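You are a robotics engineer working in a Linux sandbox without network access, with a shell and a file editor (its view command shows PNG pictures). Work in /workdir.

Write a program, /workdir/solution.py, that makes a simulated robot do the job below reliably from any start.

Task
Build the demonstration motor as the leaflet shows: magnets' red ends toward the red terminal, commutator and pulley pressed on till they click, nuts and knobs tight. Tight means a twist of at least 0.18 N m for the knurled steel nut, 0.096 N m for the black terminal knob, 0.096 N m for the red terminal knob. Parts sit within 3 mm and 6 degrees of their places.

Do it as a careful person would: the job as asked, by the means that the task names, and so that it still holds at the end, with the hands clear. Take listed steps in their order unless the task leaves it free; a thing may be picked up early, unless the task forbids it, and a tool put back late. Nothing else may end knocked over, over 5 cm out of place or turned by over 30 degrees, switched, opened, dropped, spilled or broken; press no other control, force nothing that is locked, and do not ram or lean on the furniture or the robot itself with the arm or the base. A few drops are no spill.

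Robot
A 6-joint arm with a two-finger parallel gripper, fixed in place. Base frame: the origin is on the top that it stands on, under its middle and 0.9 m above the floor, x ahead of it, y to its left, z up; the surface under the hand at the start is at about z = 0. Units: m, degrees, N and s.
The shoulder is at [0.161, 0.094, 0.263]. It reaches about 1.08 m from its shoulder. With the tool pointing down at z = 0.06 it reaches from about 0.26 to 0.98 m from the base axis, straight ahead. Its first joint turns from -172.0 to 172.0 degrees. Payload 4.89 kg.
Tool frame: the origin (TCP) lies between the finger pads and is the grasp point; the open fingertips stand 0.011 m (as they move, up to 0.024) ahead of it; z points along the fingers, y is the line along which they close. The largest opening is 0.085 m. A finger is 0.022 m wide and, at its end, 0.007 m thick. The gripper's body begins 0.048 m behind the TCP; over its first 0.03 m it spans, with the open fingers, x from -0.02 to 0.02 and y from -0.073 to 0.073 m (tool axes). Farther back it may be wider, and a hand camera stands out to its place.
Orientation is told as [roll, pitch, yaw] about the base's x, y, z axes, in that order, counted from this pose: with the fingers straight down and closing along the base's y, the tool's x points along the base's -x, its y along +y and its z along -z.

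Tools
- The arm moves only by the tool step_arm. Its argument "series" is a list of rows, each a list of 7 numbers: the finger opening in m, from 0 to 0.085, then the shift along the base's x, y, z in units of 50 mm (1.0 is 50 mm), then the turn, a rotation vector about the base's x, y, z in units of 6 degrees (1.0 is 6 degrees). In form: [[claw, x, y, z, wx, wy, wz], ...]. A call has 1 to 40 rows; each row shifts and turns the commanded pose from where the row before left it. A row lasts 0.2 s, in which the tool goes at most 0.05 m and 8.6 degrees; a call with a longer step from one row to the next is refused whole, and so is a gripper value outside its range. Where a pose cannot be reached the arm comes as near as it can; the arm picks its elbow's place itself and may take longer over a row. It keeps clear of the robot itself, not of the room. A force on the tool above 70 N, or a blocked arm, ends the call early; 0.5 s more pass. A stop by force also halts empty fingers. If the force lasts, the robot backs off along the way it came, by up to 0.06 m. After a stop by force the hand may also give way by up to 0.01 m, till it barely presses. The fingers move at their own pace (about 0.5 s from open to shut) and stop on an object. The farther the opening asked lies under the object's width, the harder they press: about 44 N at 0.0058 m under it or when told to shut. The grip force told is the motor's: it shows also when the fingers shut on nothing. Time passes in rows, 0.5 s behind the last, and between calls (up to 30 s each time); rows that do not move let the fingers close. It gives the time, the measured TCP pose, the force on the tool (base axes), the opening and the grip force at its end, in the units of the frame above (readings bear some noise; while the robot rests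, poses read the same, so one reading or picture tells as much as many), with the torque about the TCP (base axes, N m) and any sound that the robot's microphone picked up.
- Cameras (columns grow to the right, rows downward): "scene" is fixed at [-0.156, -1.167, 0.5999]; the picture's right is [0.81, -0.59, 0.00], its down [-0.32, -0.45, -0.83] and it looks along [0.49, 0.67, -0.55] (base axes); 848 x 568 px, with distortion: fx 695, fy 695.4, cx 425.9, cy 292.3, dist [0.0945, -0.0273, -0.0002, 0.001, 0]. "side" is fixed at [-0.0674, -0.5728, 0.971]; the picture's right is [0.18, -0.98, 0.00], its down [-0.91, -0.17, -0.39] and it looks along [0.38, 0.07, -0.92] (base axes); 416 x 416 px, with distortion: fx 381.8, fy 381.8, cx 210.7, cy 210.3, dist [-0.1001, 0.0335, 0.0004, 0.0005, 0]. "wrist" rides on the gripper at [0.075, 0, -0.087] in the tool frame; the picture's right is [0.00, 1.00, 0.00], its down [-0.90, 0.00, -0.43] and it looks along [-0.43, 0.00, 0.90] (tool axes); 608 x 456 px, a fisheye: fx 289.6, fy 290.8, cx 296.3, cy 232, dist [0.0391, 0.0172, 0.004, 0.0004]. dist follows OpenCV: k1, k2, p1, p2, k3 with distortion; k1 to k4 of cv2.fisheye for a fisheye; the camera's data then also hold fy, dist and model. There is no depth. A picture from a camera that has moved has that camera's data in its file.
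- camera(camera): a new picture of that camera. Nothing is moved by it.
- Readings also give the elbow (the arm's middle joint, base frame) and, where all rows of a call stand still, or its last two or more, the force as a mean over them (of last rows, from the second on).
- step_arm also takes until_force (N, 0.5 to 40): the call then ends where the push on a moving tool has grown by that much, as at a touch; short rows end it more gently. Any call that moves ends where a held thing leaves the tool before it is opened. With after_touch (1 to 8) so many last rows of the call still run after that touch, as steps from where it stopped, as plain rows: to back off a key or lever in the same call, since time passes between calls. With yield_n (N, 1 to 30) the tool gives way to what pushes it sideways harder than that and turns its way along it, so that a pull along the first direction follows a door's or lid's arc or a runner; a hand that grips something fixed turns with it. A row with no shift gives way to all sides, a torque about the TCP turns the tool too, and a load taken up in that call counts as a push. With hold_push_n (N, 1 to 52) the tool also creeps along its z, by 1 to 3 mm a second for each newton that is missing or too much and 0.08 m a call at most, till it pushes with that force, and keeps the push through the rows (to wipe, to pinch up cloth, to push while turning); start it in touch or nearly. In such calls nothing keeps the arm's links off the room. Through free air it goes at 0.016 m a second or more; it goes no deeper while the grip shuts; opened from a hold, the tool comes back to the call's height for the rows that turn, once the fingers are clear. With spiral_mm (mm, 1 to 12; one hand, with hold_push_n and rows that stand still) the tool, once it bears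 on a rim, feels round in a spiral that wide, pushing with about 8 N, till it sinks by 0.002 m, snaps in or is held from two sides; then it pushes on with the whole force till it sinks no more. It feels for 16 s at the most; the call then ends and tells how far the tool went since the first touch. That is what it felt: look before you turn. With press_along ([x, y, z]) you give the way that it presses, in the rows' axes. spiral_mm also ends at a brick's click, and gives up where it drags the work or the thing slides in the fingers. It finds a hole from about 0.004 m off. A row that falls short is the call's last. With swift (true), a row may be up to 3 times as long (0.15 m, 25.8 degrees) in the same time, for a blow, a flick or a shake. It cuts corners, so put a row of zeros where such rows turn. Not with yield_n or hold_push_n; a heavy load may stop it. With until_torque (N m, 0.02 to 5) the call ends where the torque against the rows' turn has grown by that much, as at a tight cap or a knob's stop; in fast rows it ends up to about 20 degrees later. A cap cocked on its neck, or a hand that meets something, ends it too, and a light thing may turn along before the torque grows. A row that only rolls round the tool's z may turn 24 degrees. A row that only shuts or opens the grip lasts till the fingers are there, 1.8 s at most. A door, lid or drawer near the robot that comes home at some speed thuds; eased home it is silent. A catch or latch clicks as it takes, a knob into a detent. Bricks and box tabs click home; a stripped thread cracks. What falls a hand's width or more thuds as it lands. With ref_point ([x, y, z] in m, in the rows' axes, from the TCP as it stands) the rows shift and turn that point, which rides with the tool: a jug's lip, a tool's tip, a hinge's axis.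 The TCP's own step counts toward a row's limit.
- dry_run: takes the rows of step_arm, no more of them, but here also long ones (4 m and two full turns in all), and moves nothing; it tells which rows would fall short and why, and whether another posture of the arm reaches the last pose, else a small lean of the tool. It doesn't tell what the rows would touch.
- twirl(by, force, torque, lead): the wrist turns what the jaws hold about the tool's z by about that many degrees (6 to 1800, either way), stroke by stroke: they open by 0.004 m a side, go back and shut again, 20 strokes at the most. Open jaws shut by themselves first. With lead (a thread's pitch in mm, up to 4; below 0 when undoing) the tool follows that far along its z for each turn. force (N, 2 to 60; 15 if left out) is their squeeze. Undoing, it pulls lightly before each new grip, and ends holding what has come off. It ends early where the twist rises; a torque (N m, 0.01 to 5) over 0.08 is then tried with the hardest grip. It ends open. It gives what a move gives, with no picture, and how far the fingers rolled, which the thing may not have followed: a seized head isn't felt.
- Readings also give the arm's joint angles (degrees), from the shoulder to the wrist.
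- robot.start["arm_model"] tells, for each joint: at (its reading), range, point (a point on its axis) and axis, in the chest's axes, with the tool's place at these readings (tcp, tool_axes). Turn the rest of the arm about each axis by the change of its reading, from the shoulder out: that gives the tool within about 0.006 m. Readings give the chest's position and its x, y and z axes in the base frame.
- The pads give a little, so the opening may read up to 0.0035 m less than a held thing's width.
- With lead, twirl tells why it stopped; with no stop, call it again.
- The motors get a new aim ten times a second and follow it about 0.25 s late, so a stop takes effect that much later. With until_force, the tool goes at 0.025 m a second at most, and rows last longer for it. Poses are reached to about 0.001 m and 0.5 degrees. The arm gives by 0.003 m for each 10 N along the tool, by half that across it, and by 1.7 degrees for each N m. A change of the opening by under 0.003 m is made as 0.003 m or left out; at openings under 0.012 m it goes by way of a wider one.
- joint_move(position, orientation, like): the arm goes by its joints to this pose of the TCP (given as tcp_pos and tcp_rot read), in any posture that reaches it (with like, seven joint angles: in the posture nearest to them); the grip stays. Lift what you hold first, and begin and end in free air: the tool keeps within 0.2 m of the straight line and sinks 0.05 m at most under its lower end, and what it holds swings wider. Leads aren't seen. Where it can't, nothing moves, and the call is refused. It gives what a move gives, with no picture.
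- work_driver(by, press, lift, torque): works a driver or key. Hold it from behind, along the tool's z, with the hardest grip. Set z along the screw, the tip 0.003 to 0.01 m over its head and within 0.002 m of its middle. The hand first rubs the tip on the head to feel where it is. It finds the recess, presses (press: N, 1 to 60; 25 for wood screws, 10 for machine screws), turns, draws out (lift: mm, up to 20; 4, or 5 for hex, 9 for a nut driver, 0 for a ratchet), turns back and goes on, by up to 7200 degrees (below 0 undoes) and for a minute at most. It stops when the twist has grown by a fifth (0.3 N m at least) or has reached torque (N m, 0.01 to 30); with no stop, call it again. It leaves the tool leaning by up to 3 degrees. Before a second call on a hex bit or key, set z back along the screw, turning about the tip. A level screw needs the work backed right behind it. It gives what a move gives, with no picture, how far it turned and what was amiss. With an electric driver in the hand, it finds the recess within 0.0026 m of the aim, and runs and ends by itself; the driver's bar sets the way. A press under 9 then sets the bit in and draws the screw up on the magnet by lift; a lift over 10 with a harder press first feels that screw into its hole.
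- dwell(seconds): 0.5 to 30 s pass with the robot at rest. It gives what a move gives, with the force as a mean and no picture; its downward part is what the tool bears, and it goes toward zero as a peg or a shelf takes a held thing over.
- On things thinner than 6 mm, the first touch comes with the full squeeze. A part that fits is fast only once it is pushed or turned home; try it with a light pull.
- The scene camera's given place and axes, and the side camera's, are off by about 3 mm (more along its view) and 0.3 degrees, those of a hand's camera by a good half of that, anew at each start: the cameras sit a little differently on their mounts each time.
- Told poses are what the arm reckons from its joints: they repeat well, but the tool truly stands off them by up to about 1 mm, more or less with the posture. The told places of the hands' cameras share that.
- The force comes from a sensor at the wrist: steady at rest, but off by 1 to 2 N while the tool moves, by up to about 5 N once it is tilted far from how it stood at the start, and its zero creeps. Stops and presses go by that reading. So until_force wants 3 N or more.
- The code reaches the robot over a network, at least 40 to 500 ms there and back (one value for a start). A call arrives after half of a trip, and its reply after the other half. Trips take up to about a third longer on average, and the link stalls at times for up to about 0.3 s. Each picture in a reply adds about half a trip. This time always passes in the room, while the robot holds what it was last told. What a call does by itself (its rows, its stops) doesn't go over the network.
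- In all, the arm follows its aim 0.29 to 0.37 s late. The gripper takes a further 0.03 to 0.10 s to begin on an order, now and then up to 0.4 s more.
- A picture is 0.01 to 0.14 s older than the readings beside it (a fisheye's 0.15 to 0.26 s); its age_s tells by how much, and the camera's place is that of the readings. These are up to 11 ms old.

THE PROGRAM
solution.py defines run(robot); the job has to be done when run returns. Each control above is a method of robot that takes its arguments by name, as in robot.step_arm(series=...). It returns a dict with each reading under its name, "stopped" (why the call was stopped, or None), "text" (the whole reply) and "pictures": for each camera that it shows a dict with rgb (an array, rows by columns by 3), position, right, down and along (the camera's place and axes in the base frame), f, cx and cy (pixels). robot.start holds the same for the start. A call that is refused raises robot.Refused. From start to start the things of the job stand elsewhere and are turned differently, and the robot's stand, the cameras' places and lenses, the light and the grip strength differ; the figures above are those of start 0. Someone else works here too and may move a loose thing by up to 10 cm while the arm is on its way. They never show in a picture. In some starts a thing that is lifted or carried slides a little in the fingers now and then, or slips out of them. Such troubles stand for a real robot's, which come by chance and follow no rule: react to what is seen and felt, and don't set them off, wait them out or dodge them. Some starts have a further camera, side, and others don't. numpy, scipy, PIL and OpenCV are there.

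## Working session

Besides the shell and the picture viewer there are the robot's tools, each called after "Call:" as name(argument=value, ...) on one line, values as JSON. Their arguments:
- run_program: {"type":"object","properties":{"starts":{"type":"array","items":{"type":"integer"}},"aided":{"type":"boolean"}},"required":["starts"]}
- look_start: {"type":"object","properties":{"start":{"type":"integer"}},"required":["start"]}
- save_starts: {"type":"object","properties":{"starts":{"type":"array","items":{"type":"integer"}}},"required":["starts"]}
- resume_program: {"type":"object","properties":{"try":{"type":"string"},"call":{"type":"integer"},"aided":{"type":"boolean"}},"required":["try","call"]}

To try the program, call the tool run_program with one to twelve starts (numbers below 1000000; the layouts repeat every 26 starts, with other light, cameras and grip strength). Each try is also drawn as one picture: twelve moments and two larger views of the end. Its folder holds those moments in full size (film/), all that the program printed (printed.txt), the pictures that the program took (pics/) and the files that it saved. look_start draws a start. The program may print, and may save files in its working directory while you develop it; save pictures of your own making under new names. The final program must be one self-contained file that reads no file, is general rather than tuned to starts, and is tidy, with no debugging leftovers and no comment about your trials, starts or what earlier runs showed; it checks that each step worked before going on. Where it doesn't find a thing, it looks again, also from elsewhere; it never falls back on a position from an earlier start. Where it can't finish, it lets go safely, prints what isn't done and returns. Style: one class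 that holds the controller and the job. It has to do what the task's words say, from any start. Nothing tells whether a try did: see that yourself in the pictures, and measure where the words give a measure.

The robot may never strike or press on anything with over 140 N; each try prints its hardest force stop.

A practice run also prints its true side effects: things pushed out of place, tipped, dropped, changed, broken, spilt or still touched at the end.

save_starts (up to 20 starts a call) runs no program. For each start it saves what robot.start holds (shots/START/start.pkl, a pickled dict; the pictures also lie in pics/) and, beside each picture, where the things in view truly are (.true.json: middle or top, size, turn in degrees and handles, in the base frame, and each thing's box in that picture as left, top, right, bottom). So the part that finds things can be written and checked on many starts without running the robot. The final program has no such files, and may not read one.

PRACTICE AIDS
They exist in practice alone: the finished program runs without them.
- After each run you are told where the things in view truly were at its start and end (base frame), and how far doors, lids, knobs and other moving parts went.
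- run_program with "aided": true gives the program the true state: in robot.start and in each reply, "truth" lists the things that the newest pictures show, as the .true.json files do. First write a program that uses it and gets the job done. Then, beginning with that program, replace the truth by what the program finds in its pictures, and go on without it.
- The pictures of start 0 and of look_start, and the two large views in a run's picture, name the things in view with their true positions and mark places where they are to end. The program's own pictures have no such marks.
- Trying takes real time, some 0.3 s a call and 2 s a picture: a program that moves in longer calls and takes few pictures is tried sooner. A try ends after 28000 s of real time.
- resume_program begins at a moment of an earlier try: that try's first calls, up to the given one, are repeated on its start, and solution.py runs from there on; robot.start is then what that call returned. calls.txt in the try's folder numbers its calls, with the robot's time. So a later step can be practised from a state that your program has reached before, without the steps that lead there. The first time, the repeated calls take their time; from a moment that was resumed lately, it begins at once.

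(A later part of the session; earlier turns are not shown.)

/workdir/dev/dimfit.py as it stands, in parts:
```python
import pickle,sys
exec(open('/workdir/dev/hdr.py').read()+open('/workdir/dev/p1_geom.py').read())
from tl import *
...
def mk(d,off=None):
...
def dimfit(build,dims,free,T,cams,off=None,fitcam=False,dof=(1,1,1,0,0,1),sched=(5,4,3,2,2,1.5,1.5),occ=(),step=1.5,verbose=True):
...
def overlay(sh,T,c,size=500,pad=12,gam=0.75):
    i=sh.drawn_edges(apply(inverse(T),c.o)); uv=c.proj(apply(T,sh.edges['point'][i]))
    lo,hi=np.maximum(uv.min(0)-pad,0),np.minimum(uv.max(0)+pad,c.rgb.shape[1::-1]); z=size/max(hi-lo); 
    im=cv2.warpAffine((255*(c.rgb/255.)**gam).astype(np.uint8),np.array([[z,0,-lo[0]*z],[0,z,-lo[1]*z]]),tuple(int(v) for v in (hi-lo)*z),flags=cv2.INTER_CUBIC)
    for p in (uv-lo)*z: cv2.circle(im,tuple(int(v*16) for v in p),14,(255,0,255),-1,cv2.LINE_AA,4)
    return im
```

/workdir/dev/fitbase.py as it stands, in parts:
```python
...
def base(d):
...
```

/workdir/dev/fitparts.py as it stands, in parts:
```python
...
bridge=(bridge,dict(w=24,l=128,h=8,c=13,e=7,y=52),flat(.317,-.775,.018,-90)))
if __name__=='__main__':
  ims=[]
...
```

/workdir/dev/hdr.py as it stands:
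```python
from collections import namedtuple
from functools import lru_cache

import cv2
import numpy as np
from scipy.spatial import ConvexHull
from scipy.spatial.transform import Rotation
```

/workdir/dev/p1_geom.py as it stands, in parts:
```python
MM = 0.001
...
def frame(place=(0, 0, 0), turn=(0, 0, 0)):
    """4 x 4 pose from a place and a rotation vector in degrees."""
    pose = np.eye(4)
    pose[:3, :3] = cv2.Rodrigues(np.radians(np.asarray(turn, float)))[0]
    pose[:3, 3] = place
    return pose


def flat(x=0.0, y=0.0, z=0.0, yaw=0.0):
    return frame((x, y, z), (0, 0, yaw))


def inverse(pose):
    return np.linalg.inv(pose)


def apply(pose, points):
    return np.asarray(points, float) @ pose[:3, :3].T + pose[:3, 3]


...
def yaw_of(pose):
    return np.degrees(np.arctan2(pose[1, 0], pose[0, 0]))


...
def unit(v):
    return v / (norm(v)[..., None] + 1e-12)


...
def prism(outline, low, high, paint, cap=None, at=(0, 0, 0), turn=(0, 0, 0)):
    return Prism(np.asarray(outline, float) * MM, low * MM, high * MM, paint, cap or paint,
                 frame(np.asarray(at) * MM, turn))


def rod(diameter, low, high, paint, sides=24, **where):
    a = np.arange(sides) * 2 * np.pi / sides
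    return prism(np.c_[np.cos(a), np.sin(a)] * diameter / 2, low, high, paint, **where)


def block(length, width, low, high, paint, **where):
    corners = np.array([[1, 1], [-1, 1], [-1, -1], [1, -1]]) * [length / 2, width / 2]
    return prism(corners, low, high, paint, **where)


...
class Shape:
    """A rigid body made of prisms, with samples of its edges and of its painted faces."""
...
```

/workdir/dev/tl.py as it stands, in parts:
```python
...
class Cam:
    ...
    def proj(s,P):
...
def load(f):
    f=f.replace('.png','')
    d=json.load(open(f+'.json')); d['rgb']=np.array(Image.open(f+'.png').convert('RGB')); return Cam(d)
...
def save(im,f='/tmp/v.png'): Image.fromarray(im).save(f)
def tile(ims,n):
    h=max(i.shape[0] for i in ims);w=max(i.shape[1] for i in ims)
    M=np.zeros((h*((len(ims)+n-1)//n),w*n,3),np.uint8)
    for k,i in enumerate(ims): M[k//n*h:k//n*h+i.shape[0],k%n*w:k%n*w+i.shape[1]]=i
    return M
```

View /workdir/start0/pics/000_scene.png

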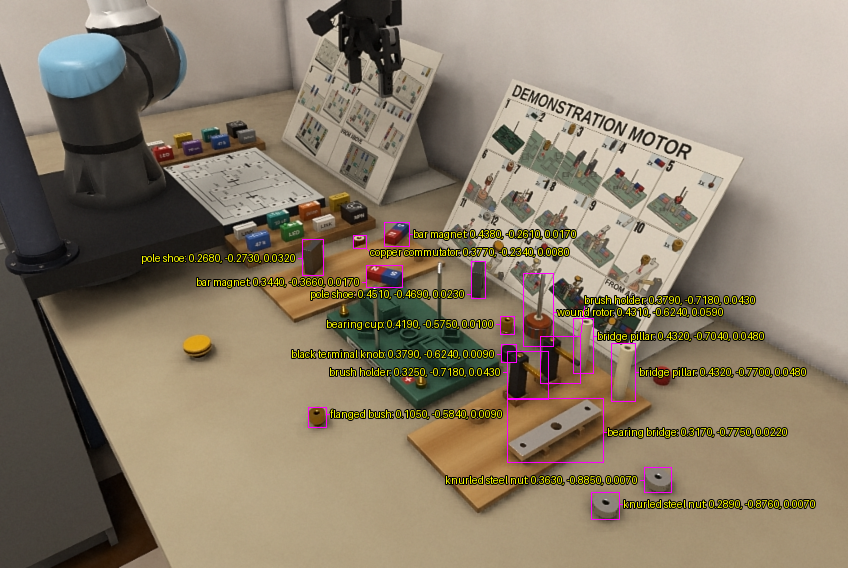

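```bash
cd /workdir/dev; time python fitparts.py shoe shoe2 cup knob bush nut comm mag rotor pulley pillar pillar2 brush brush2 bridge 2>&1 | grep -v "^   " ; python - <<'E'
import pickle
L=pickle.load(open('/workdir/runs/006_start0/log.pkl','rb')); print(list(L))
print(pickle.load(open('/workdir/dev/base.pkl','rb')))
s=pickle.load(open('/workdir/shots/0/start.pkl','rb')); print({k:(v if k!='pictures' else list(v)) for k,v in s.items()})
E
```

```text
shoe 2
rms 0.31 pos [ 267.28 -272.65    9.  ] yaw -55.99 tilt 0.00 off [ 0.96 -0.95  2.24] [-0.202  0.198  0.197] 
shoe2 7
rms 0.33 pos [ 450.82 -469.09    0.  ] yaw 133.11 tilt 0.00 off [ 0.96 -0.95  2.24] [-0.202  0.198  0.197] 
cup 8
rms 0.32 pos [ 418.52 -574.6     0.  ] yaw 0.00 tilt 0.00 off [ 0.96 -0.95  2.24] [-0.202  0.198  0.197] 
knob 8
rms 0.34 pos [ 378.04 -623.8     0.  ] yaw 0.00 tilt 0.00 off [ 0.96 -0.95  2.24] [-0.202  0.198  0.197] 
bush 4
rms 0.29 pos [ 104.11 -583.49    0.  ] yaw 0.00 tilt 0.00 off [ 0.96 -0.95  2.24] [-0.202  0.198  0.197] 
nut 6
rms 0.33 pos [ 288.41 -875.78    0.  ] yaw 0.00 tilt 0.00 off [ 0.96 -0.95  2.24] [-0.202  0.198  0.197] 
comm 4
rms 0.33 pos [ 376.13 -234.32    0.  ] yaw 0.00 tilt 0.00 off [ 0.96 -0.95  2.24] [-0.202  0.198  0.197] 
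mag 8
rms 0.34 pos [ 343.31 -365.66    9.  ] yaw 118.48 tilt 0.00 off [ 0.96 -0.95  2.24] [-0.202  0.198  0.197] 
rotor 8
rms 0.32 pos [ 430.1  -623.97    0.  ] yaw 0.00 tilt 0.00 off [ 0.96 -0.95  2.24] [-0.202  0.198  0.197] 
pulley 2
rms 0.45 pos [  37.56 -367.97    0.  ] yaw 0.00 tilt 0.00 off [ 0.96 -0.95  2.24] [-0.202  0.198  0.197] 
pillar 7
rms 0.33 pos [ 431.27 -704.1     9.  ] yaw 0.00 tilt 0.00 off [ 0.96 -0.95  2.24] [-0.202  0.198  0.197] 
pillar2 6
rms 0.28 pos [ 431.2  -770.21    9.  ] yaw 0.00 tilt 0.00 off [ 0.96 -0.95  2.24] [-0.202  0.198  0.197] 
brush 8
rms 0.39 pos [ 324.09 -698.91    9.  ] yaw 90.00 tilt 0.00 off [ 0.96 -0.95  2.24] [-0.202  0.198  0.197] 
brush2 8
rms 0.38 pos [ 378.33 -698.89    9.  ] yaw 89.72 tilt 0.00 off [ 0.96 -0.95  2.24] [-0.202  0.198  0.197] 
bridge 6
rms 0.28 pos [ 316.04 -774.74   18.  ] yaw -90.16 tilt 0.00 off [ 0.96 -0.95  2.24] [-0.202  0.198  0.197] 
['base0', 'base1', 'base2', 'base3', 'base4', 'baseside0', 'baseside1', 'baseside2', 'baseside3', 'bush0', 'bush1', 'bush2', 'pulley0', 'pulley1', 'pulley2', 'hand0', 'open85', 'hand1', 'hand2', 'hand3', 'open40', 'hand4', 'open20', 'hand5', 'open0', 'open60', 'hand6', 'tray0', 'tray1', 'tray2', 'nut0', 'nut1', 'rotor0', 'shoe0', 'mag0', 'shoe1', 'comm0']
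({'top': 16, 'L': np.float64(227.63032385276506), 'W': np.float64(134.31583953798273), 'ringo': np.float64(26.097923341101424), 'ringi': np.float64(21.207783804201277), 'ringh': np.float64(21.73865096970252), 'shl': np.float64(17.86723472911663), 'shw': np.float64(39.673252442463394), 'wall': np.float64(2.039827293109176), 'shh': np.float64(21.852342383694932), 'shx': np.float64(28.9948698033775), 'ml': np.float64(56.71829582129936), 'mw': np.float64(25.758907743293605), 'mh': np.float64(37.621610625359345), 'mf': np.float64(35.0), 'mx': np.float64(73.88237396085484), 'bl': np.float64(19.683070324762596), 'bh': np.float64(25.989022108983367), 'bx': np.float64(37.18331868482146), 'by': np.float64(44.3111268442251), 'ba': np.float64(49.99334904027282), 'sd': np.float64(5.454723044602122), 'sh': np.float64(116.63597305291145), 'sy': np.float64(51.73427107211554), 'td': np.float64(13.327424133272968), 'th': np.float64(23.56106013771778), 'tx': np.float64(95.71758465975783), 'ty': np.float64(-47.904497266685375), 'pd': np.float64(4.10166009733751), 'ph': np.float64(35.3624404907754), 'lab': np.float64(13.955267372732484), 'lx': np.float64(75.8669396705979), 'ly': np.float64(-53.931130701329025)}, array([[-0.00337764,  0.9999943 ,  0.        ,  0.28114996],
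       [-0.9999943 , -0.00337764,  0.        , -0.52465266],
       [ 0.        ,  0.        ,  1.        ,  0.004     ],
       [ 0.        ,  0.        ,  0.        ,  1.        ]]), array([ 0.00096079, -0.00095326,  0.00224481, -0.00352398,  0.0034627 ,
        0.00343031]))
{'stopped': None, 'text': 'time: 0.0\ntcp_pos: [0.4311, -0.2038, 0.2676]\ntcp_rot: [0.0, 0.0, 0.0]\nforce: [0.0, 0.0, 0.0]\ntorque: [0.0, 0.0, 0.0]\nwidth: 0.0851\ngrasp_force: 0.0\njoint angles: [-47.2, -6.6, 0.0, 123.2, 116.6, 90.0, -47.2]\nelbow: [0.032, 0.0411, 0.6851]\nchest position: [0.0001, 0.0001, 0.2629]\nchest axes: [[1.0, 0.0, 0.0], [0.0, 1.0, 0.0], [0.0, 0.0, 1.0]]', 'time': 0.0, 'tcp_pos': [0.4311, -0.2038, 0.2676], 'tcp_rot': [0.0, 0.0, 0.0], 'force': [0.0, 0.0, 0.0], 'torque': [0.0, 0.0, 0.0], 'width': 0.0851, 'grasp_force': 0.0, 'joint angles': [-47.2, -6.6, 0.0, 123.2, 116.6, 90.0, -47.2], 'elbow': [0.032, 0.0411, 0.6851], 'chest position': [0.0001, 0.0001, 0.2629], 'chest axes': [[1.0, 0.0, 0.0], [0.0, 1.0, 0.0], [0.0, 0.0, 1.0]], 'pictures': ['scene', 'wrist', 'side'], 'arm_model': {'at': [-47.23, -6.58, 0.0, 123.23, 116.64, 90.01, -47.22], 'range': [[-170.0, 170.0], [-95.0, 112.0], [0.0, 0.0], [2.0, 164.0], [-66.0, 273.0], [-170.0, 170.0], [-175.0, 175.0]], 'point': [[0.06, 0.0, 0.0], [0.1613, 0.0937, 0.0], [0.1613, 0.0937, 0.0], [0.0321, 0.0405, 0.4222], [0.27, -0.2167, 0.2464], [0.3632, -0.1305, 0.2464], [0.4311, -0.2039, 0.1464]], 'axis': [[0.0, 0.0, 1.0], [0.7341, 0.679, 0.0], [0.0, 0.0, 0.0], [0.7341, 0.679, 0.0], [-0.7341, -0.679, 0.0], [-0.679, 0.7341, 0.0], [-0.0001, 0.0, -1.0]], 'slides': [False, False, False, False, False, False, False], 'tcp': [0.4311, -0.2039, 0.0044], 'tool_axes': [[-1.0, 0.0002, 0.0001], [0.0002, 1.0, 0.0], [-0.0001, 0.0, -1.0]]}}
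real	0m23.639s
user	0m31.531s
sys	0m0.360s
```

```bash
cd /workdir/dev; cat > mosaic.py <<'E'
import pickle,sys
exec(open('/workdir/dev/hdr.py').read()+open('/workdir/dev/p1_geom.py').read())
from tl import *
def mosaic(S,res=0.002,z=0.0):
    L=pickle.load(open('/workdir/runs/008_start%d/log.pkl'%S,'rb')); B=L['B']
    u=np.arange(-0.62,0.55,res); v=np.arange(0.45,-0.42,-res)
    P=apply(B,np.stack([*np.meshgrid(u,v),np.full((len(v),len(u)),z)],-1))
    out=np.zeros(P.shape,np.uint8); best=np.zeros(P.shape[:2])
    for d in L['views']:
        c=Cam(d); m=c.proj(P).astype(np.float32); s=-unit(P-c.o)[...,2]
        s*= (m[...,1]<275)&(m[...,1]>0)&(np.hypot(m[...,0]-296,m[...,1]-232)<295)
        im=cv2.remap(c.rgb,m[...,0],m[...,1],1); k=s>best; out[k]=im[k]; best[k]=s[k]
    o=apply(inverse(B),[0.06,0,0]); cv2.circle(out,(int((o[0]+.62)/res),int((.45-o[1])/res)),5,(255,0,255),-1)
    cv2.putText(out,'%d rob %.2f %.2f'%(S,o[0],o[1]),(5,15),0,0.5,(255,0,255),1)
    return out
if __name__=='__main__': save(tile([mosaic(int(s)) for s in sys.argv[1:]],3))
E
python mosaic.py 28 31 33 35 39 41 45 46 48
```

```text
(no output)
```

View /tmp/v.png

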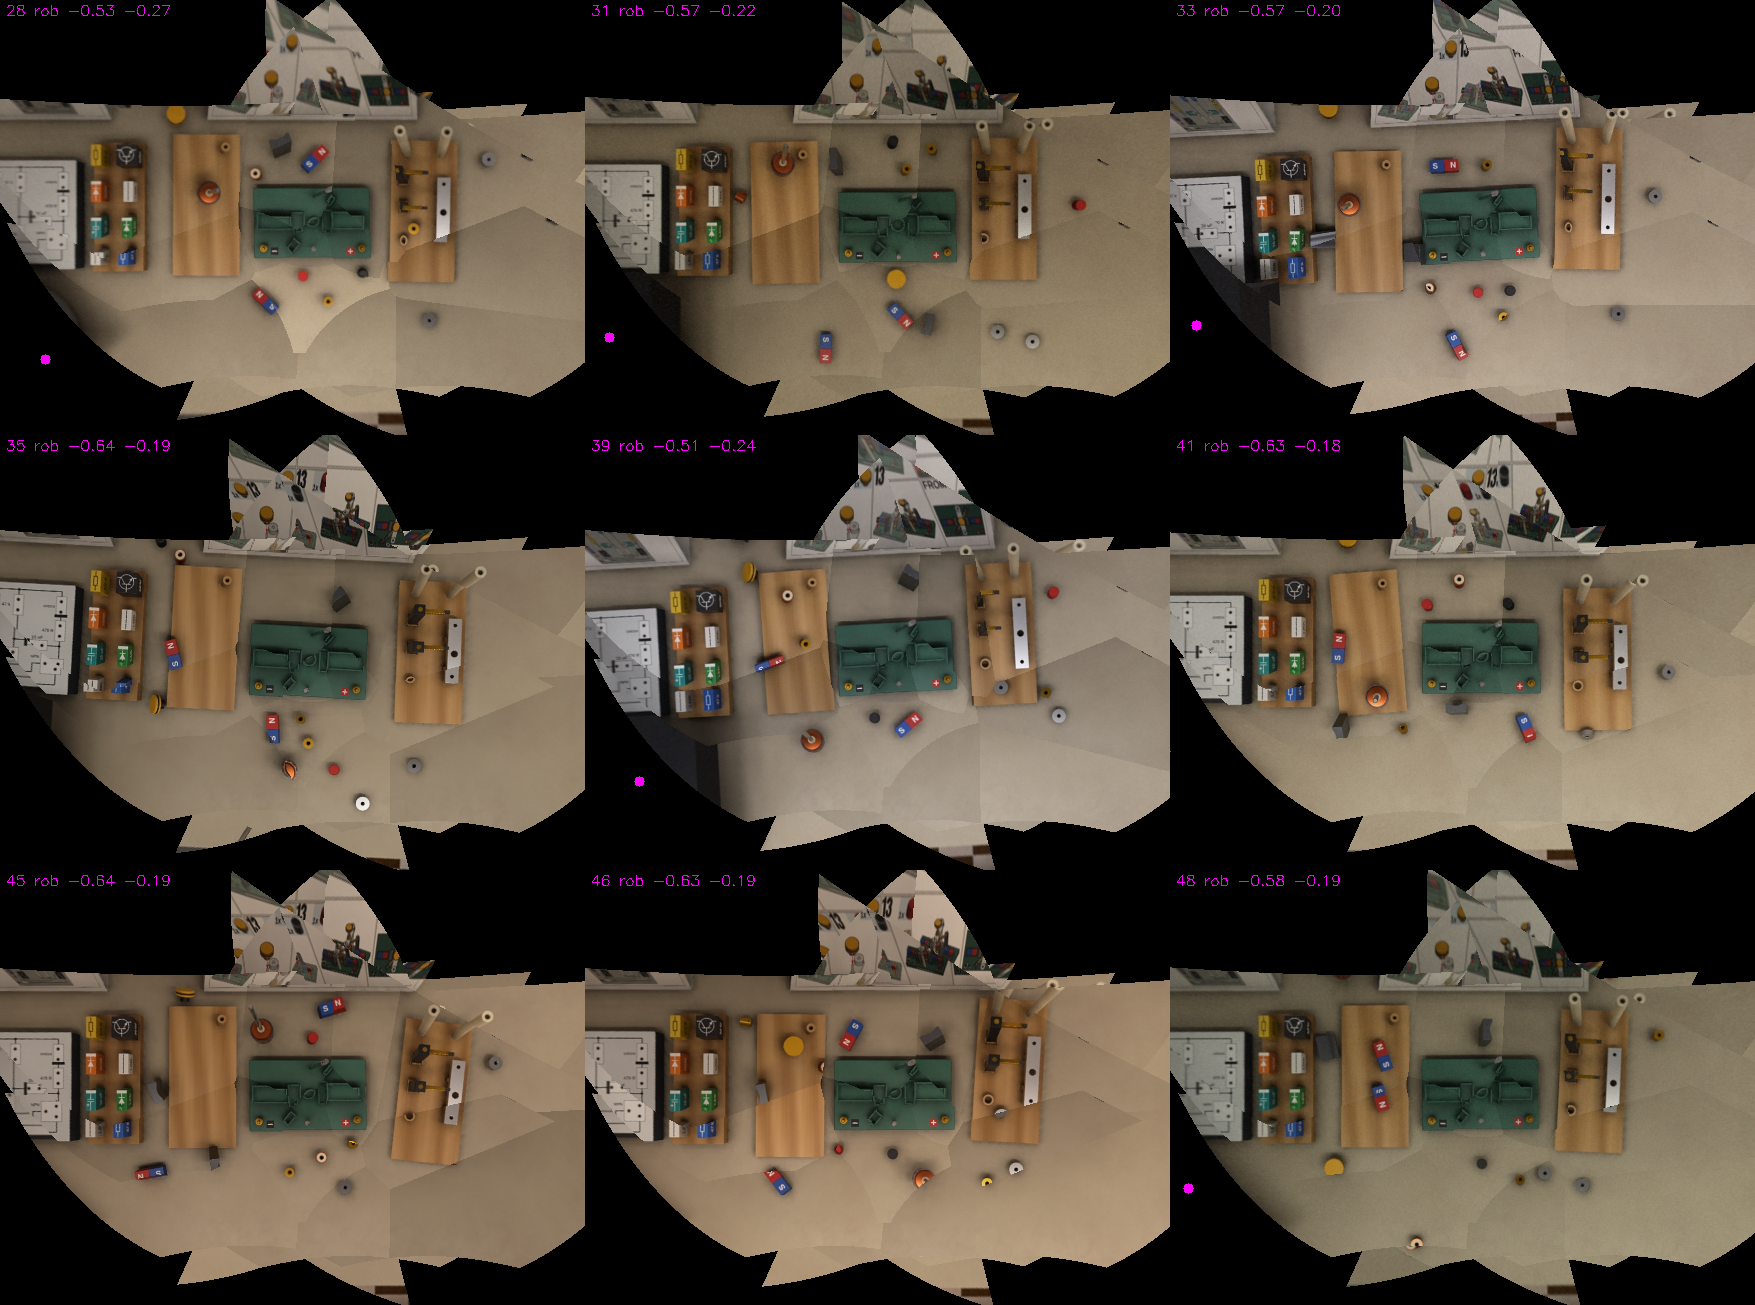

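```bash
cd /workdir/dev; cat > fitobs.py <<'E'
from dimfit import *
_,TB,off=pickle.load(open('base.pkl','rb')); TB[2,3]=0
import glob
W=[mk(load(f[:-4]).d,off) for f in sorted(glob.glob('/workdir/runs/004_start0/pics/*_wrist.png'))]
sc=mk(load('/workdir/start0/pics/000_scene').d); 
s=pickle.load(open('/workdir/shots/0/start.pkl','rb'))['pictures']; sc=mk(s['scene']); sd=mk(s['side']); w0=mk(s['wrist'],off)
def leaf(d): return [block(d['w'],3,0,d['h'],'a',turn=(-d['a'],0,0),at=(0,1.5,0))]
ims=[]
for x in (0,-0.62):
    T=TB@flat(x,0.213,0)
    d=dict(w=420,h=297,a=28)
    d,T,_,sh=dimfit(leaf,d,list(d),T,[sc,sd]+W,off,dof=(1,1,0,0,0,1),sched=(25,18,12,8,5,3,2),step=8)
    print(apply(inverse(TB),T[:3,3]),yaw_of(inverse(TB)@T))
    ims+=[overlay(sh,T,sc,600,30),overlay(sh,T,sd,600,30)]
save(tile(ims,2))
E
python fitobs.py
```

```text
rms 0.50 pos [ 489.23 -524.4     0.  ] yaw -90.13 tilt 0.00 off [ 0.96 -0.95  2.24] [-0.202  0.198  0.197] 
   w=423.99(0.11) h=296.87(0.07) a=29.15(0.03)
[-0.00095736  0.20807553  0.        ] 0.06768604059212081
rms 0.52 pos [497.28  96.95   0.  ] yaw -92.43 tilt 0.00 off [ 0.96 -0.95  2.24] [-0.202  0.198  0.197] 
   w=437.54(0.50) h=295.45(0.18) a=28.85(0.04)
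[-0.6223326   0.21403259  0.        ] -2.237639048672035
```

View /tmp/v.png

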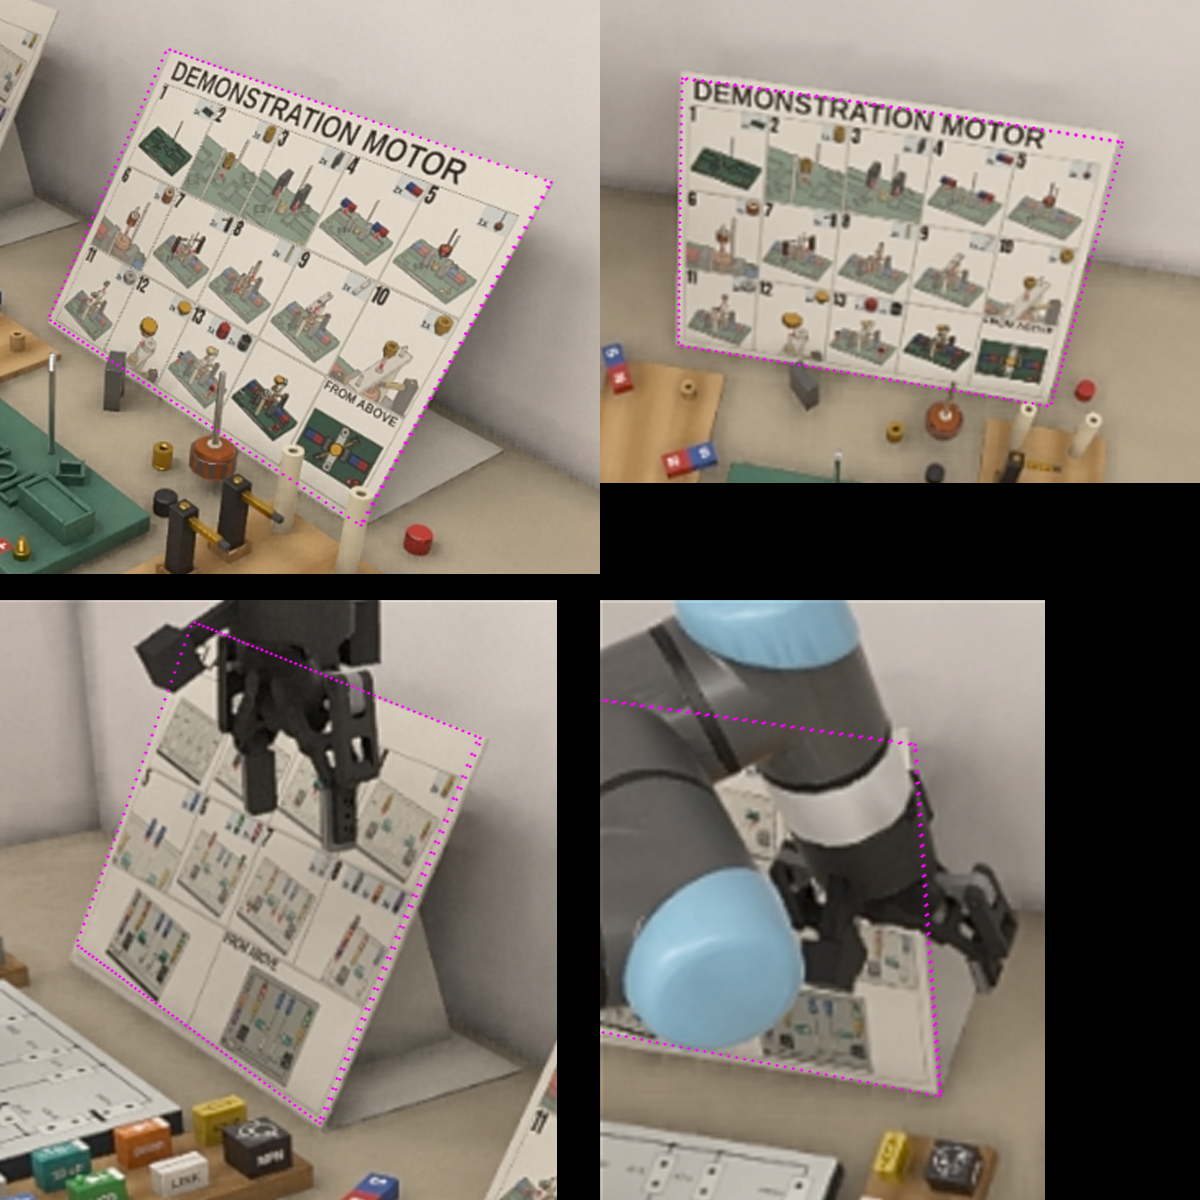

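```bash
cd /workdir/dev; cat > handchk.py <<'E'
from dimfit import *
for k in L:
    if k.startswith('hand') or k.startswith('open'): print(k,L[k]['model'],L[k]['rgb'].shape,{a:b for a,b in L[k].items() if a not in('rgb','position','right','down','along','f','fy','cx','cy','dist','model')})
E
python handchk.py; cat ../runs/006_start0/calls.txt | sed -n 28,62p | cut -c1-200; ls ../runs/006_start0
```

```text
hand0 radial (568, 848, 3) {'age_s': 0.104, 'read': {'stopped': None, 'text': "time: 58.5\ntcp_pos: [0.0502, -0.8507, 0.2504]\ntcp_rot: [-0.2, 0.0, -34.7]\nforce: [-0.4, 0.8, 0.0]\nmean force: [-0.09, -0.17, 0.53]\ntorque: [-0.12, -0.04, -0.01]\nwidth: 0.0851\ngrasp_force: 0.0\njoint angles: [-99.7, 54.9, 0.0, 37.3, 92.4, 90.1, -65.0]\nelbow: [0.008, -0.344, 0.507]\njoints allow a turn about the tool's z of: [240.0, -110.0]\nchest position: [0.0001, 0.0001, 0.2629]\nchest axes: [[1.0, 0.0, 0.0], [0.0, 1.0, 0.0], [0.0, 0.0, 1.0]]", 'time': 58.5, 'tcp_pos': [0.0502, -0.8507, 0.2504], 'tcp_rot': [-0.2, 0.0, -34.7], 'force': [-0.4, 0.8, 0.0], 'mean force': [-0.09, -0.17, 0.53], 'torque': [-0.12, -0.04, -0.01], 'width': 0.0851, 'grasp_force': 0.0, 'joint angles': [-99.7, 54.9, 0.0, 37.3, 92.4, 90.1, -65.0], 'elbow': [0.008, -0.344, 0.507], "joints allow a turn about the tool's z of": [240.0, -110.0], 'chest position': [0.0001, 0.0001, 0.2629], 'chest axes': [[1.0, 0.0, 0.0], [0.0, 1.0, 0.0], [0.0, 0.0, 1.0]]}}
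open85 fisheye (456, 608, 3) {'age_s': 0.242, 'read': {'stopped': None, 'text': "time: 58.5\ntcp_pos: [0.0502, -0.8507, 0.2504]\ntcp_rot: [-0.2, 0.0, -34.7]\nforce: [-0.4, 0.8, 0.0]\nmean force: [-0.09, -0.17, 0.53]\ntorque: [-0.12, -0.04, -0.01]\nwidth: 0.0851\ngrasp_force: 0.0\njoint angles: [-99.7, 54.9, 0.0, 37.3, 92.4, 90.1, -65.0]\nelbow: [0.008, -0.344, 0.507]\njoints allow a turn about the tool's z of: [240.0, -110.0]\nchest position: [0.0001, 0.0001, 0.2629]\nchest axes: [[1.0, 0.0, 0.0], [0.0, 1.0, 0.0], [0.0, 0.0, 1.0]]", 'time': 58.5, 'tcp_pos': [0.0502, -0.8507, 0.2504], 'tcp_rot': [-0.2, 0.0, -34.7], 'force': [-0.4, 0.8, 0.0], 'mean force': [-0.09, -0.17, 0.53], 'torque': [-0.12, -0.04, -0.01], 'width': 0.0851, 'grasp_force': 0.0, 'joint angles': [-99.7, 54.9, 0.0, 37.3, 92.4, 90.1, -65.0], 'elbow': [0.008, -0.344, 0.507], "joints allow a turn about the tool's z of": [240.0, -110.0], 'chest position': [0.0001, 0.0001, 0.2629], 'chest axes': [[1.0, 0.0, 0.0], [0.0, 1.0, 0.0], [0.0, 0.0, 1.0]]}}
hand1 radial (568, 848, 3) {'age_s': 0.125, 'read': {'stopped': None, 'text': "time: 61.4\ntcp_pos: [0.0494, -0.8496, 0.1501]\ntcp_rot: [0.2, 0.0, -35.1]\nforce: [-0.3, 0.4, 0.3]\nmean force: [-0.11, -0.11, -0.29]\ntorque: [-0.07, -0.05, 0.0]\nwidth: 0.0851\ngrasp_force: 0.1\njoint angles: [-99.8, 57.8, 0.0, 46.5, 104.1, 89.9, -64.7]\nelbow: [0.006, -0.3561, 0.4889]\njoints allow a turn about the tool's z of: [240.0, -110.0]\nchest position: [0.0001, 0.0001, 0.2629]\nchest axes: [[1.0, 0.0, 0.0], [0.0, 1.0, 0.0], [0.0, 0.0, 1.0]]", 'time': 61.4, 'tcp_pos': [0.0494, -0.8496, 0.1501], 'tcp_rot': [0.2, 0.0, -35.1], 'force': [-0.3, 0.4, 0.3], 'mean force': [-0.11, -0.11, -0.29], 'torque': [-0.07, -0.05, 0.0], 'width': 0.0851, 'grasp_force': 0.1, 'joint angles': [-99.8, 57.8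, 0.0, 46.5, 104.1, 89.9, -64.7], 'elbow': [0.006, -0.3561, 0.4889], "joints allow a turn about the tool's z of": [240.0, -110.0], 'chest position': [0.0001, 0.0001, 0.2629], 'chest axes': [[1.0, 0.0, 0.0], [0.0, 1.0, 0.0], [0.0, 0.0, 1.0]]}}
hand2 radial (568, 848, 3) {'age_s': 0.128, 'read': {'stopped': None, 'text': "time: 65.7\ntcp_pos: [0.0515, -0.8499, 0.15]\ntcp_rot: [0.1, 0.0, -124.9]\nforce: [0.0, 0.2, -0.2]\nmean force: [0.16, 0.37, -0.28]\ntorque: [-0.03, 0.0, -0.01]\nwidth: 0.0851\ngrasp_force: 0.1\njoint angles: [-99.7, 57.8, 0.0, 46.7, 104.5, 89.9, 25.2]\nelbow: [0.0069, -0.3558, 0.4899]\njoints allow a turn about the tool's z of: [150.0, -200.0]\nchest position: [0.0001, 0.0001, 0.2629]\nchest axes: [[1.0, 0.0, 0.0], [0.0, 1.0, 0.0], [0.0, 0.0, 1.0]]", 'time': 65.7, 'tcp_pos': [0.0515, -0.8499, 0.15], 'tcp_rot': [0.1, 0.0, -124.9], 'force': [0.0, 0.2, -0.2], 'mean force': [0.16, 0.37, -0.28], 'torque': [-0.03, 0.0, -0.01], 'width': 0.0851, 'grasp_force': 0.1, 'joint angles': [-99.7, 57.8, 0.0, 46.7, 104.5, 89.9, 25.2], 'elbow': [0.0069, -0.3558, 0.4899], "joints allow a turn about the tool's z of": [150.0, -200.0], 'chest position': [0.0001, 0.0001, 0.2629], 'chest axes': [[1.0, 0.0, 0.0], [0.0, 1.0, 0.0], [0.0, 0.0, 1.0]]}}
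hand3 radial (568, 848, 3) {'age_s': 0.125, 'read': {'stopped': None, 'text': "time: 68.3\ntcp_pos: [0.0493, -0.8501, 0.1498]\ntcp_rot: [-0.4, 0.0, -125.4]\nforce: [0.4, 0.8, -0.5]\nmean force: [0.1, 0.56, -0.3]\ntorque: [-0.12, 0.05, 0.0]\nwidth: 0.0396\ngrasp_force: 0.0\njoint angles: [-99.7, 58.0, 0.0, 46.2, 104.0, 90.4, 25.7]\nelbow: [0.0059, -0.3558, 0.488]\njoints allow a turn about the tool's z of: [150.0, -200.0]\nchest position: [0.0001, 0.0001, 0.2629]\nchest axes: [[1.0, 0.0, 0.0], [0.0, 1.0, 0.0], [0.0, 0.0, 1.0]]", 'time': 68.3, 'tcp_pos': [0.0493, -0.8501, 0.1498], 'tcp_rot': [-0.4, 0.0, -125.4], 'force': [0.4, 0.8, -0.5], 'mean force': [0.1, 0.56, -0.3], 'torque': [-0.12, 0.05, 0.0], 'width': 0.0396, 'grasp_force': 0.0, 'joint angles': [-99.7, 58.0, 0.0, 46.2, 104.0, 90.4, 25.7], 'elbow': [0.0059, -0.3558, 0.488], "joints allow a turn about the tool's z of": [150.0, -200.0], 'chest position': [0.0001, 0.0001, 0.2629], 'chest axes': [[1.0, 0.0, 0.0], [0.0, 1.0, 0.0], [0.0, 0.0, 1.0]]}}
open40 fisheye (456, 608, 3) {'age_s': 0.229, 'read': {'stopped': None, 'text': "time: 68.3\ntcp_pos: [0.0493, -0.8501, 0.1498]\ntcp_rot: [-0.4, 0.0, -125.4]\nforce: [0.4, 0.8, -0.5]\nmean force: [0.1, 0.56, -0.3]\ntorque: [-0.12, 0.05, 0.0]\nwidth: 0.0396\ngrasp_force: 0.0\njoint angles: [-99.7, 58.0, 0.0, 46.2, 104.0, 90.4, 25.7]\nelbow: [0.0059, -0.3558, 0.488]\njoints allow a turn about the tool's z of: [150.0, -200.0]\nchest position: [0.0001, 0.0001, 0.2629]\nchest axes: [[1.0, 0.0, 0.0], [0.0, 1.0, 0.0], [0.0, 0.0, 1.0]]", 'time': 68.3, 'tcp_pos': [0.0493, -0.8501, 0.1498], 'tcp_rot': [-0.4, 0.0, -125.4], 'force': [0.4, 0.8, -0.5], 'mean force': [0.1, 0.56, -0.3], 'torque': [-0.12, 0.05, 0.0], 'width': 0.0396, 'grasp_force': 0.0, 'joint angles': [-99.7, 58.0, 0.0, 46.2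, 104.0, 90.4, 25.7], 'elbow': [0.0059, -0.3558, 0.488], "joints allow a turn about the tool's z of": [150.0, -200.0], 'chest position': [0.0001, 0.0001, 0.2629], 'chest axes': [[1.0, 0.0, 0.0], [0.0, 1.0, 0.0], [0.0, 0.0, 1.0]]}}
hand4 radial (568, 848, 3) {'age_s': 0.117, 'read': {'stopped': None, 'text': "time: 70.7\ntcp_pos: [0.0503, -0.8505, 0.1505]\ntcp_rot: [0.1, 0.0, -124.9]\nforce: [-0.4, 0.6, -0.1]\nmean force: [-0.34, 0.58, -0.06]\ntorque: [-0.1, -0.06, -0.01]\nwidth: 0.0196\ngrasp_force: 0.1\njoint angles: [-99.7, 57.8, 0.0, 46.5, 104.3, 89.9, 25.1]\nelbow: [0.006, -0.356, 0.4889]\njoints allow a turn about the tool's z of: [150.0, -200.0]\nchest position: [0.0001, 0.0001, 0.2629]\nchest axes: [[1.0, 0.0, 0.0], [0.0, 1.0, 0.0], [0.0, 0.0, 1.0]]", 'time': 70.7, 'tcp_pos': [0.0503, -0.8505, 0.1505], 'tcp_rot': [0.1, 0.0, -124.9], 'force': [-0.4, 0.6, -0.1], 'mean force': [-0.34, 0.58, -0.06], 'torque': [-0.1, -0.06, -0.01], 'width': 0.0196, 'grasp_force': 0.1, 'joint angles': [-99.7, 57.8, 0.0, 46.5, 104.3, 89.9, 25.1], 'elbow': [0.006, -0.356, 0.4889], "joints allow a turn about the tool's z of": [150.0, -200.0], 'chest position': [0.0001, 0.0001, 0.2629], 'chest axes': [[1.0, 0.0, 0.0], [0.0, 1.0, 0.0], [0.0, 0.0, 1.0]]}}
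open20 fisheye (456, 608, 3) {'age_s': 0.235, 'read': {'stopped': None, 'text': "time: 70.7\ntcp_pos: [0.0503, -0.8505, 0.1505]\ntcp_rot: [0.1, 0.0, -124.9]\nforce: [-0.4, 0.6, -0.1]\nmean force: [-0.34, 0.58, -0.06]\ntorque: [-0.1, -0.06, -0.01]\nwidth: 0.0196\ngrasp_force: 0.1\njoint angles: [-99.7, 57.8, 0.0, 46.5, 104.3, 89.9, 25.1]\nelbow: [0.006, -0.356, 0.4889]\njoints allow a turn about the tool's z of: [150.0, -200.0]\nchest position: [0.0001, 0.0001, 0.2629]\nchest axes: [[1.0, 0.0, 0.0], [0.0, 1.0, 0.0], [0.0, 0.0, 1.0]]", 'time': 70.7, 'tcp_pos': [0.0503, -0.8505, 0.1505], 'tcp_rot': [0.1, 0.0, -124.9], 'force': [-0.4, 0.6, -0.1], 'mean force': [-0.34, 0.58, -0.06], 'torque': [-0.1, -0.06, -0.01], 'width': 0.0196, 'grasp_force': 0.1, 'joint angles': [-99.7, 57.8, 0.0, 46.5, 104.3, 89.9, 25.1], 'elbow': [0.006, -0.356, 0.4889], "joints allow a turn about the tool's z of": [150.0, -200.0], 'chest position': [0.0001, 0.0001, 0.2629], 'chest axes': [[1.0, 0.0, 0.0], [0.0, 1.0, 0.0], [0.0, 0.0, 1.0]]}}
hand5 radial (568, 848, 3) {'age_s': 0.133, 'read': {'stopped': None, 'text': "time: 73.1\ntcp_pos: [0.0502, -0.849, 0.1495]\ntcp_rot: [0.1, 0.0, -124.9]\nforce: [-0.1, 0.2, -0.5]\nmean force: [-0.14, 0.12, -0.19]\ntorque: [-0.04, -0.03, -0.01]\nwidth: 0.0\ngrasp_force: 35.5\njoint angles: [-99.8, 57.6, 0.0, 47.0, 104.7, 89.9, 25.1]\nelbow: [0.006, -0.3547, 0.491]\njoints allow a turn about the tool's z of: [150.0, -200.0]\nchest position: [0.0001, 0.0001, 0.2629]\nchest axes: [[1.0, 0.0, 0.0], [0.0, 1.0, 0.0], [0.0, 0.0, 1.0]]", 'time': 73.1, 'tcp_pos': [0.0502, -0.849, 0.1495], 'tcp_rot': [0.1, 0.0, -124.9], 'force': [-0.1, 0.2, -0.5], 'mean force': [-0.14, 0.12, -0.19], 'torque': [-0.04, -0.03, -0.01], 'width': 0.0, 'grasp_force': 35.5, 'joint angles': [-99.8, 57.6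, 0.0, 47.0, 104.7, 89.9, 25.1], 'elbow': [0.006, -0.3547, 0.491], "joints allow a turn about the tool's z of": [150.0, -200.0], 'chest position': [0.0001, 0.0001, 0.2629], 'chest axes': [[1.0, 0.0, 0.0], [0.0, 1.0, 0.0], [0.0, 0.0, 1.0]]}}
open0 fisheye (456, 608, 3) {'age_s': 0.244, 'read': {'stopped': None, 'text': "time: 73.1\ntcp_pos: [0.0502, -0.849, 0.1495]\ntcp_rot: [0.1, 0.0, -124.9]\nforce: [-0.1, 0.2, -0.5]\nmean force: [-0.14, 0.12, -0.19]\ntorque: [-0.04, -0.03, -0.01]\nwidth: 0.0\ngrasp_force: 35.5\njoint angles: [-99.8, 57.6, 0.0, 47.0, 104.7, 89.9, 25.1]\nelbow: [0.006, -0.3547, 0.491]\njoints allow a turn about the tool's z of: [150.0, -200.0]\nchest position: [0.0001, 0.0001, 0.2629]\nchest axes: [[1.0, 0.0, 0.0], [0.0, 1.0, 0.0], [0.0, 0.0, 1.0]]", 'time': 73.1, 'tcp_pos': [0.0502, -0.849, 0.1495], 'tcp_rot': [0.1, 0.0, -124.9], 'force': [-0.1, 0.2, -0.5], 'mean force': [-0.14, 0.12, -0.19], 'torque': [-0.04, -0.03, -0.01], 'width': 0.0, 'grasp_force': 35.5, 'joint angles': [-99.8, 57.6, 0.0, 47.0, 104.7, 89.9, 25.1], 'elbow': [0.006, -0.3547, 0.491], "joints allow a turn about the tool's z of": [150.0, -200.0], 'chest position': [0.0001, 0.0001, 0.2629], 'chest axes': [[1.0, 0.0, 0.0], [0.0, 1.0, 0.0], [0.0, 0.0, 1.0]]}}
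open60 fisheye (456, 608, 3) {'age_s': 0.242, 'read': {'stopped': None, 'text': "time: 75.6\ntcp_pos: [0.0494, -0.8501, 0.1506]\ntcp_rot: [0.1, 0.0, -124.9]\nforce: [-0.4, 0.2, -0.6]\nmean force: [-0.18, 0.2, -0.39]\ntorque: [-0.03, -0.06, -0.02]\nwidth: 0.0605\ngrasp_force: 0.1\njoint angles: [-99.8, 57.8, 0.0, 46.6, 104.4, 89.9, 25.1]\nelbow: [0.0059, -0.3551, 0.4902]\njoints allow a turn about the tool's z of: [150.0, -200.0]\nchest position: [0.0001, 0.0001, 0.2629]\nchest axes: [[1.0, 0.0, 0.0], [0.0, 1.0, 0.0], [0.0, 0.0, 1.0]]", 'time': 75.6, 'tcp_pos': [0.0494, -0.8501, 0.1506], 'tcp_rot': [0.1, 0.0, -124.9], 'force': [-0.4, 0.2, -0.6], 'mean force': [-0.18, 0.2, -0.39], 'torque': [-0.03, -0.06, -0.02], 'width': 0.0605, 'grasp_force': 0.1, 'joint angles': [-99.8, 57.8, 0.0, 46.6, 104.4, 89.9, 25.1], 'elbow': [0.0059, -0.3551, 0.4902], "joints allow a turn about the tool's z of": [150.0, -200.0], 'chest position': [0.0001, 0.0001, 0.2629], 'chest axes': [[1.0, 0.0, 0.0], [0.0, 1.0, 0.0], [0.0, 0.0, 1.0]]}}
hand6 radial (568, 848, 3) {'age_s': 0.122, 'read': {'stopped': None, 'text': "time: 79.8\ntcp_pos: [0.0509, -0.8502, 0.1488]\ntcp_rot: [0.0, 0.0, 145.1]\nforce: [-0.5, -0.1, 0.1]\nmean force: [-0.23, -0.07, -0.03]\ntorque: [0.0, -0.09, 0.0]\nwidth: 0.0851\ngrasp_force: 0.1\njoint angles: [-99.7, 57.9, 0.0, 46.5, 104.4, 90.0, 115.2]\nelbow: [0.006, -0.356, 0.4889]\njoints allow a turn about the tool's z of: [60.0, -290.0]\nchest position: [0.0001, 0.0001, 0.2629]\nchest axes: [[1.0, 0.0, 0.0], [0.0, 1.0, 0.0], [0.0, 0.0, 1.0]]", 'time': 79.8, 'tcp_pos': [0.0509, -0.8502, 0.1488], 'tcp_rot': [0.0, 0.0, 145.1], 'force': [-0.5, -0.1, 0.1], 'mean force': [-0.23, -0.07, -0.03], 'torque': [0.0, -0.09, 0.0], 'width': 0.0851, 'grasp_force': 0.1, 'joint angles': [-99.7,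 57.9, 0.0, 46.5, 104.4, 90.0, 115.2], 'elbow': [0.006, -0.356, 0.4889], "joints allow a turn about the tool's z of": [60.0, -290.0], 'chest position': [0.0001, 0.0001, 0.2629], 'chest axes': [[1.0, 0.0, 0.0], [0.0, 1.0, 0.0], [0.0, 0.0, 1.0]]}}
28 45.6 s step_arm
29 45.9 s camera
30 48.0 s step_arm
31 48.5 s camera
32 50.0 s step_arm
33 50.3 s camera
34 51.6 s step_arm
35 51.9 s camera
36 55.4 s step_arm
37 58.5 s step_arm
38 58.8 s camera
39 59.3 s camera
40 61.4 s step_arm
41 61.7 s camera
42 65.7 s step_arm
43 66.0 s camera
44 68.3 s step_arm
45 68.6 s camera
46 69.1 s camera
47 70.7 s step_arm
48 71.0 s camera
49 71.5 s camera
50 73.1 s step_arm
51 73.5 s camera
52 73.9 s camera
53 75.6 s step_arm
54 75.9 s camera
55 79.8 s step_arm
56 80.1 s camera
57 84.8 s step_arm
58 87.2 s step_arm
59 87.6 s camera
60 91.5 s step_arm
61 91.8 s camera
62 94.5 s step_arm
calls.txt
film
film.png
log.pkl
pics
printed.txt
solution.py
```

```bash
cd /workdir/dev; cat > p4_arm.py <<'E'


# ---------------------------------------------------------------- the arm and the hand

HAND_DOWN = np.diag([-1.0, 1.0, -1.0, 1.0])
FULLY_OPEN = 0.085


def tip_reach(opening):
    """How far the fingertips stand ahead of the TCP at this opening."""
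    return np.sqrt(0.0571 ** 2 - (opening / 2 - 0.0049) ** 2) - 0.0325


@lru_cache(maxsize=None)
def hand_shape(opening_mm):
    """The gripper with its camera, in the tool frame."""
    inner, tip = opening_mm / 2, tip_reach(opening_mm * MM) / MM
    elbow = 58 + 0.18 * opening_mm
    knee = -66 - 0.15 * opening_mm
    pieces = [([(inner, tip), (inner, tip - 38), (inner + 7, tip - 38), (inner + 7, tip)], 11),
              ([(inner + 6, tip - 4), (inner + 6, tip - 44), (inner + 13.5, tip - 44), (inner + 13.5, tip - 4)], 9),
              ([(inner + 6, tip - 32), (inner + 2, tip - 50), (inner + 32, tip - 50), (inner + 32, tip - 42),
                (inner + 13.5, tip - 30)], 14),
              ([(inner + 2, tip - 40), (5, -80), (20, -86), (inner + 14, tip - 40)], 20),
              ([(inner + 20, tip - 45), (25, -90), (elbow, knee - 18), (elbow + 4, knee), (inner + 33, tip - 45)], 14)]
    prisms = [block(40, 60, -80, -48, DARK), rod(78, -160, -79, DARK), rod(84, -290, -159, DARK),
              block(23, 34, -118, -80, DARK, at=(-46.5, 0, 0)), block(40, 40, -115, -75, DARK, at=(80, 0, 0)),
              block(30, 24, -130, -95, DARK, at=(50, 0, 0))]
    for outline, half in pieces:
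        for side in (1, -1):
            prisms.append(prism((np.array(outline) * [side, 1])[::side], -half, half, DARK, turn=[120 / 3 ** 0.5] * 3))
    return Shape(prisms, step=5)
E
cat > handchk.py <<'E'
from dimfit import *
DARK=0
exec(open('p4_arm.py').read())
ims=[]
for k,w in (('hand2',85),('hand3',40),('hand4',20),('hand1',85),('hand6',85),('open20',20)):
    r=L[k]['read']; T=np.eye(4); T[:3,:3]=Rotation.from_euler('xyz',r['tcp_rot'],degrees=True).as_matrix(); T[:3,3]=r['tcp_pos']; T=T@HAND_DOWN
    c=mk(L[k]); sh=hand_shape(w); print(len(sh.faces['point']),len(sh.edges['point']))
    if c.fish: ims.append(overlay(Shape(sh.prisms[6:],2),T,c,560,gam=0.5))
    else: ims.append(overlay(Shape([p for i,p in enumerate(sh.prisms) if i!=2],2),T,c,560,gam=0.45))
save(tile(ims,3))
E
python handchk.py
```

```text
4597 1844
4577 1846
4505 1822
4597 1844
4597 1844
4505 1822
```

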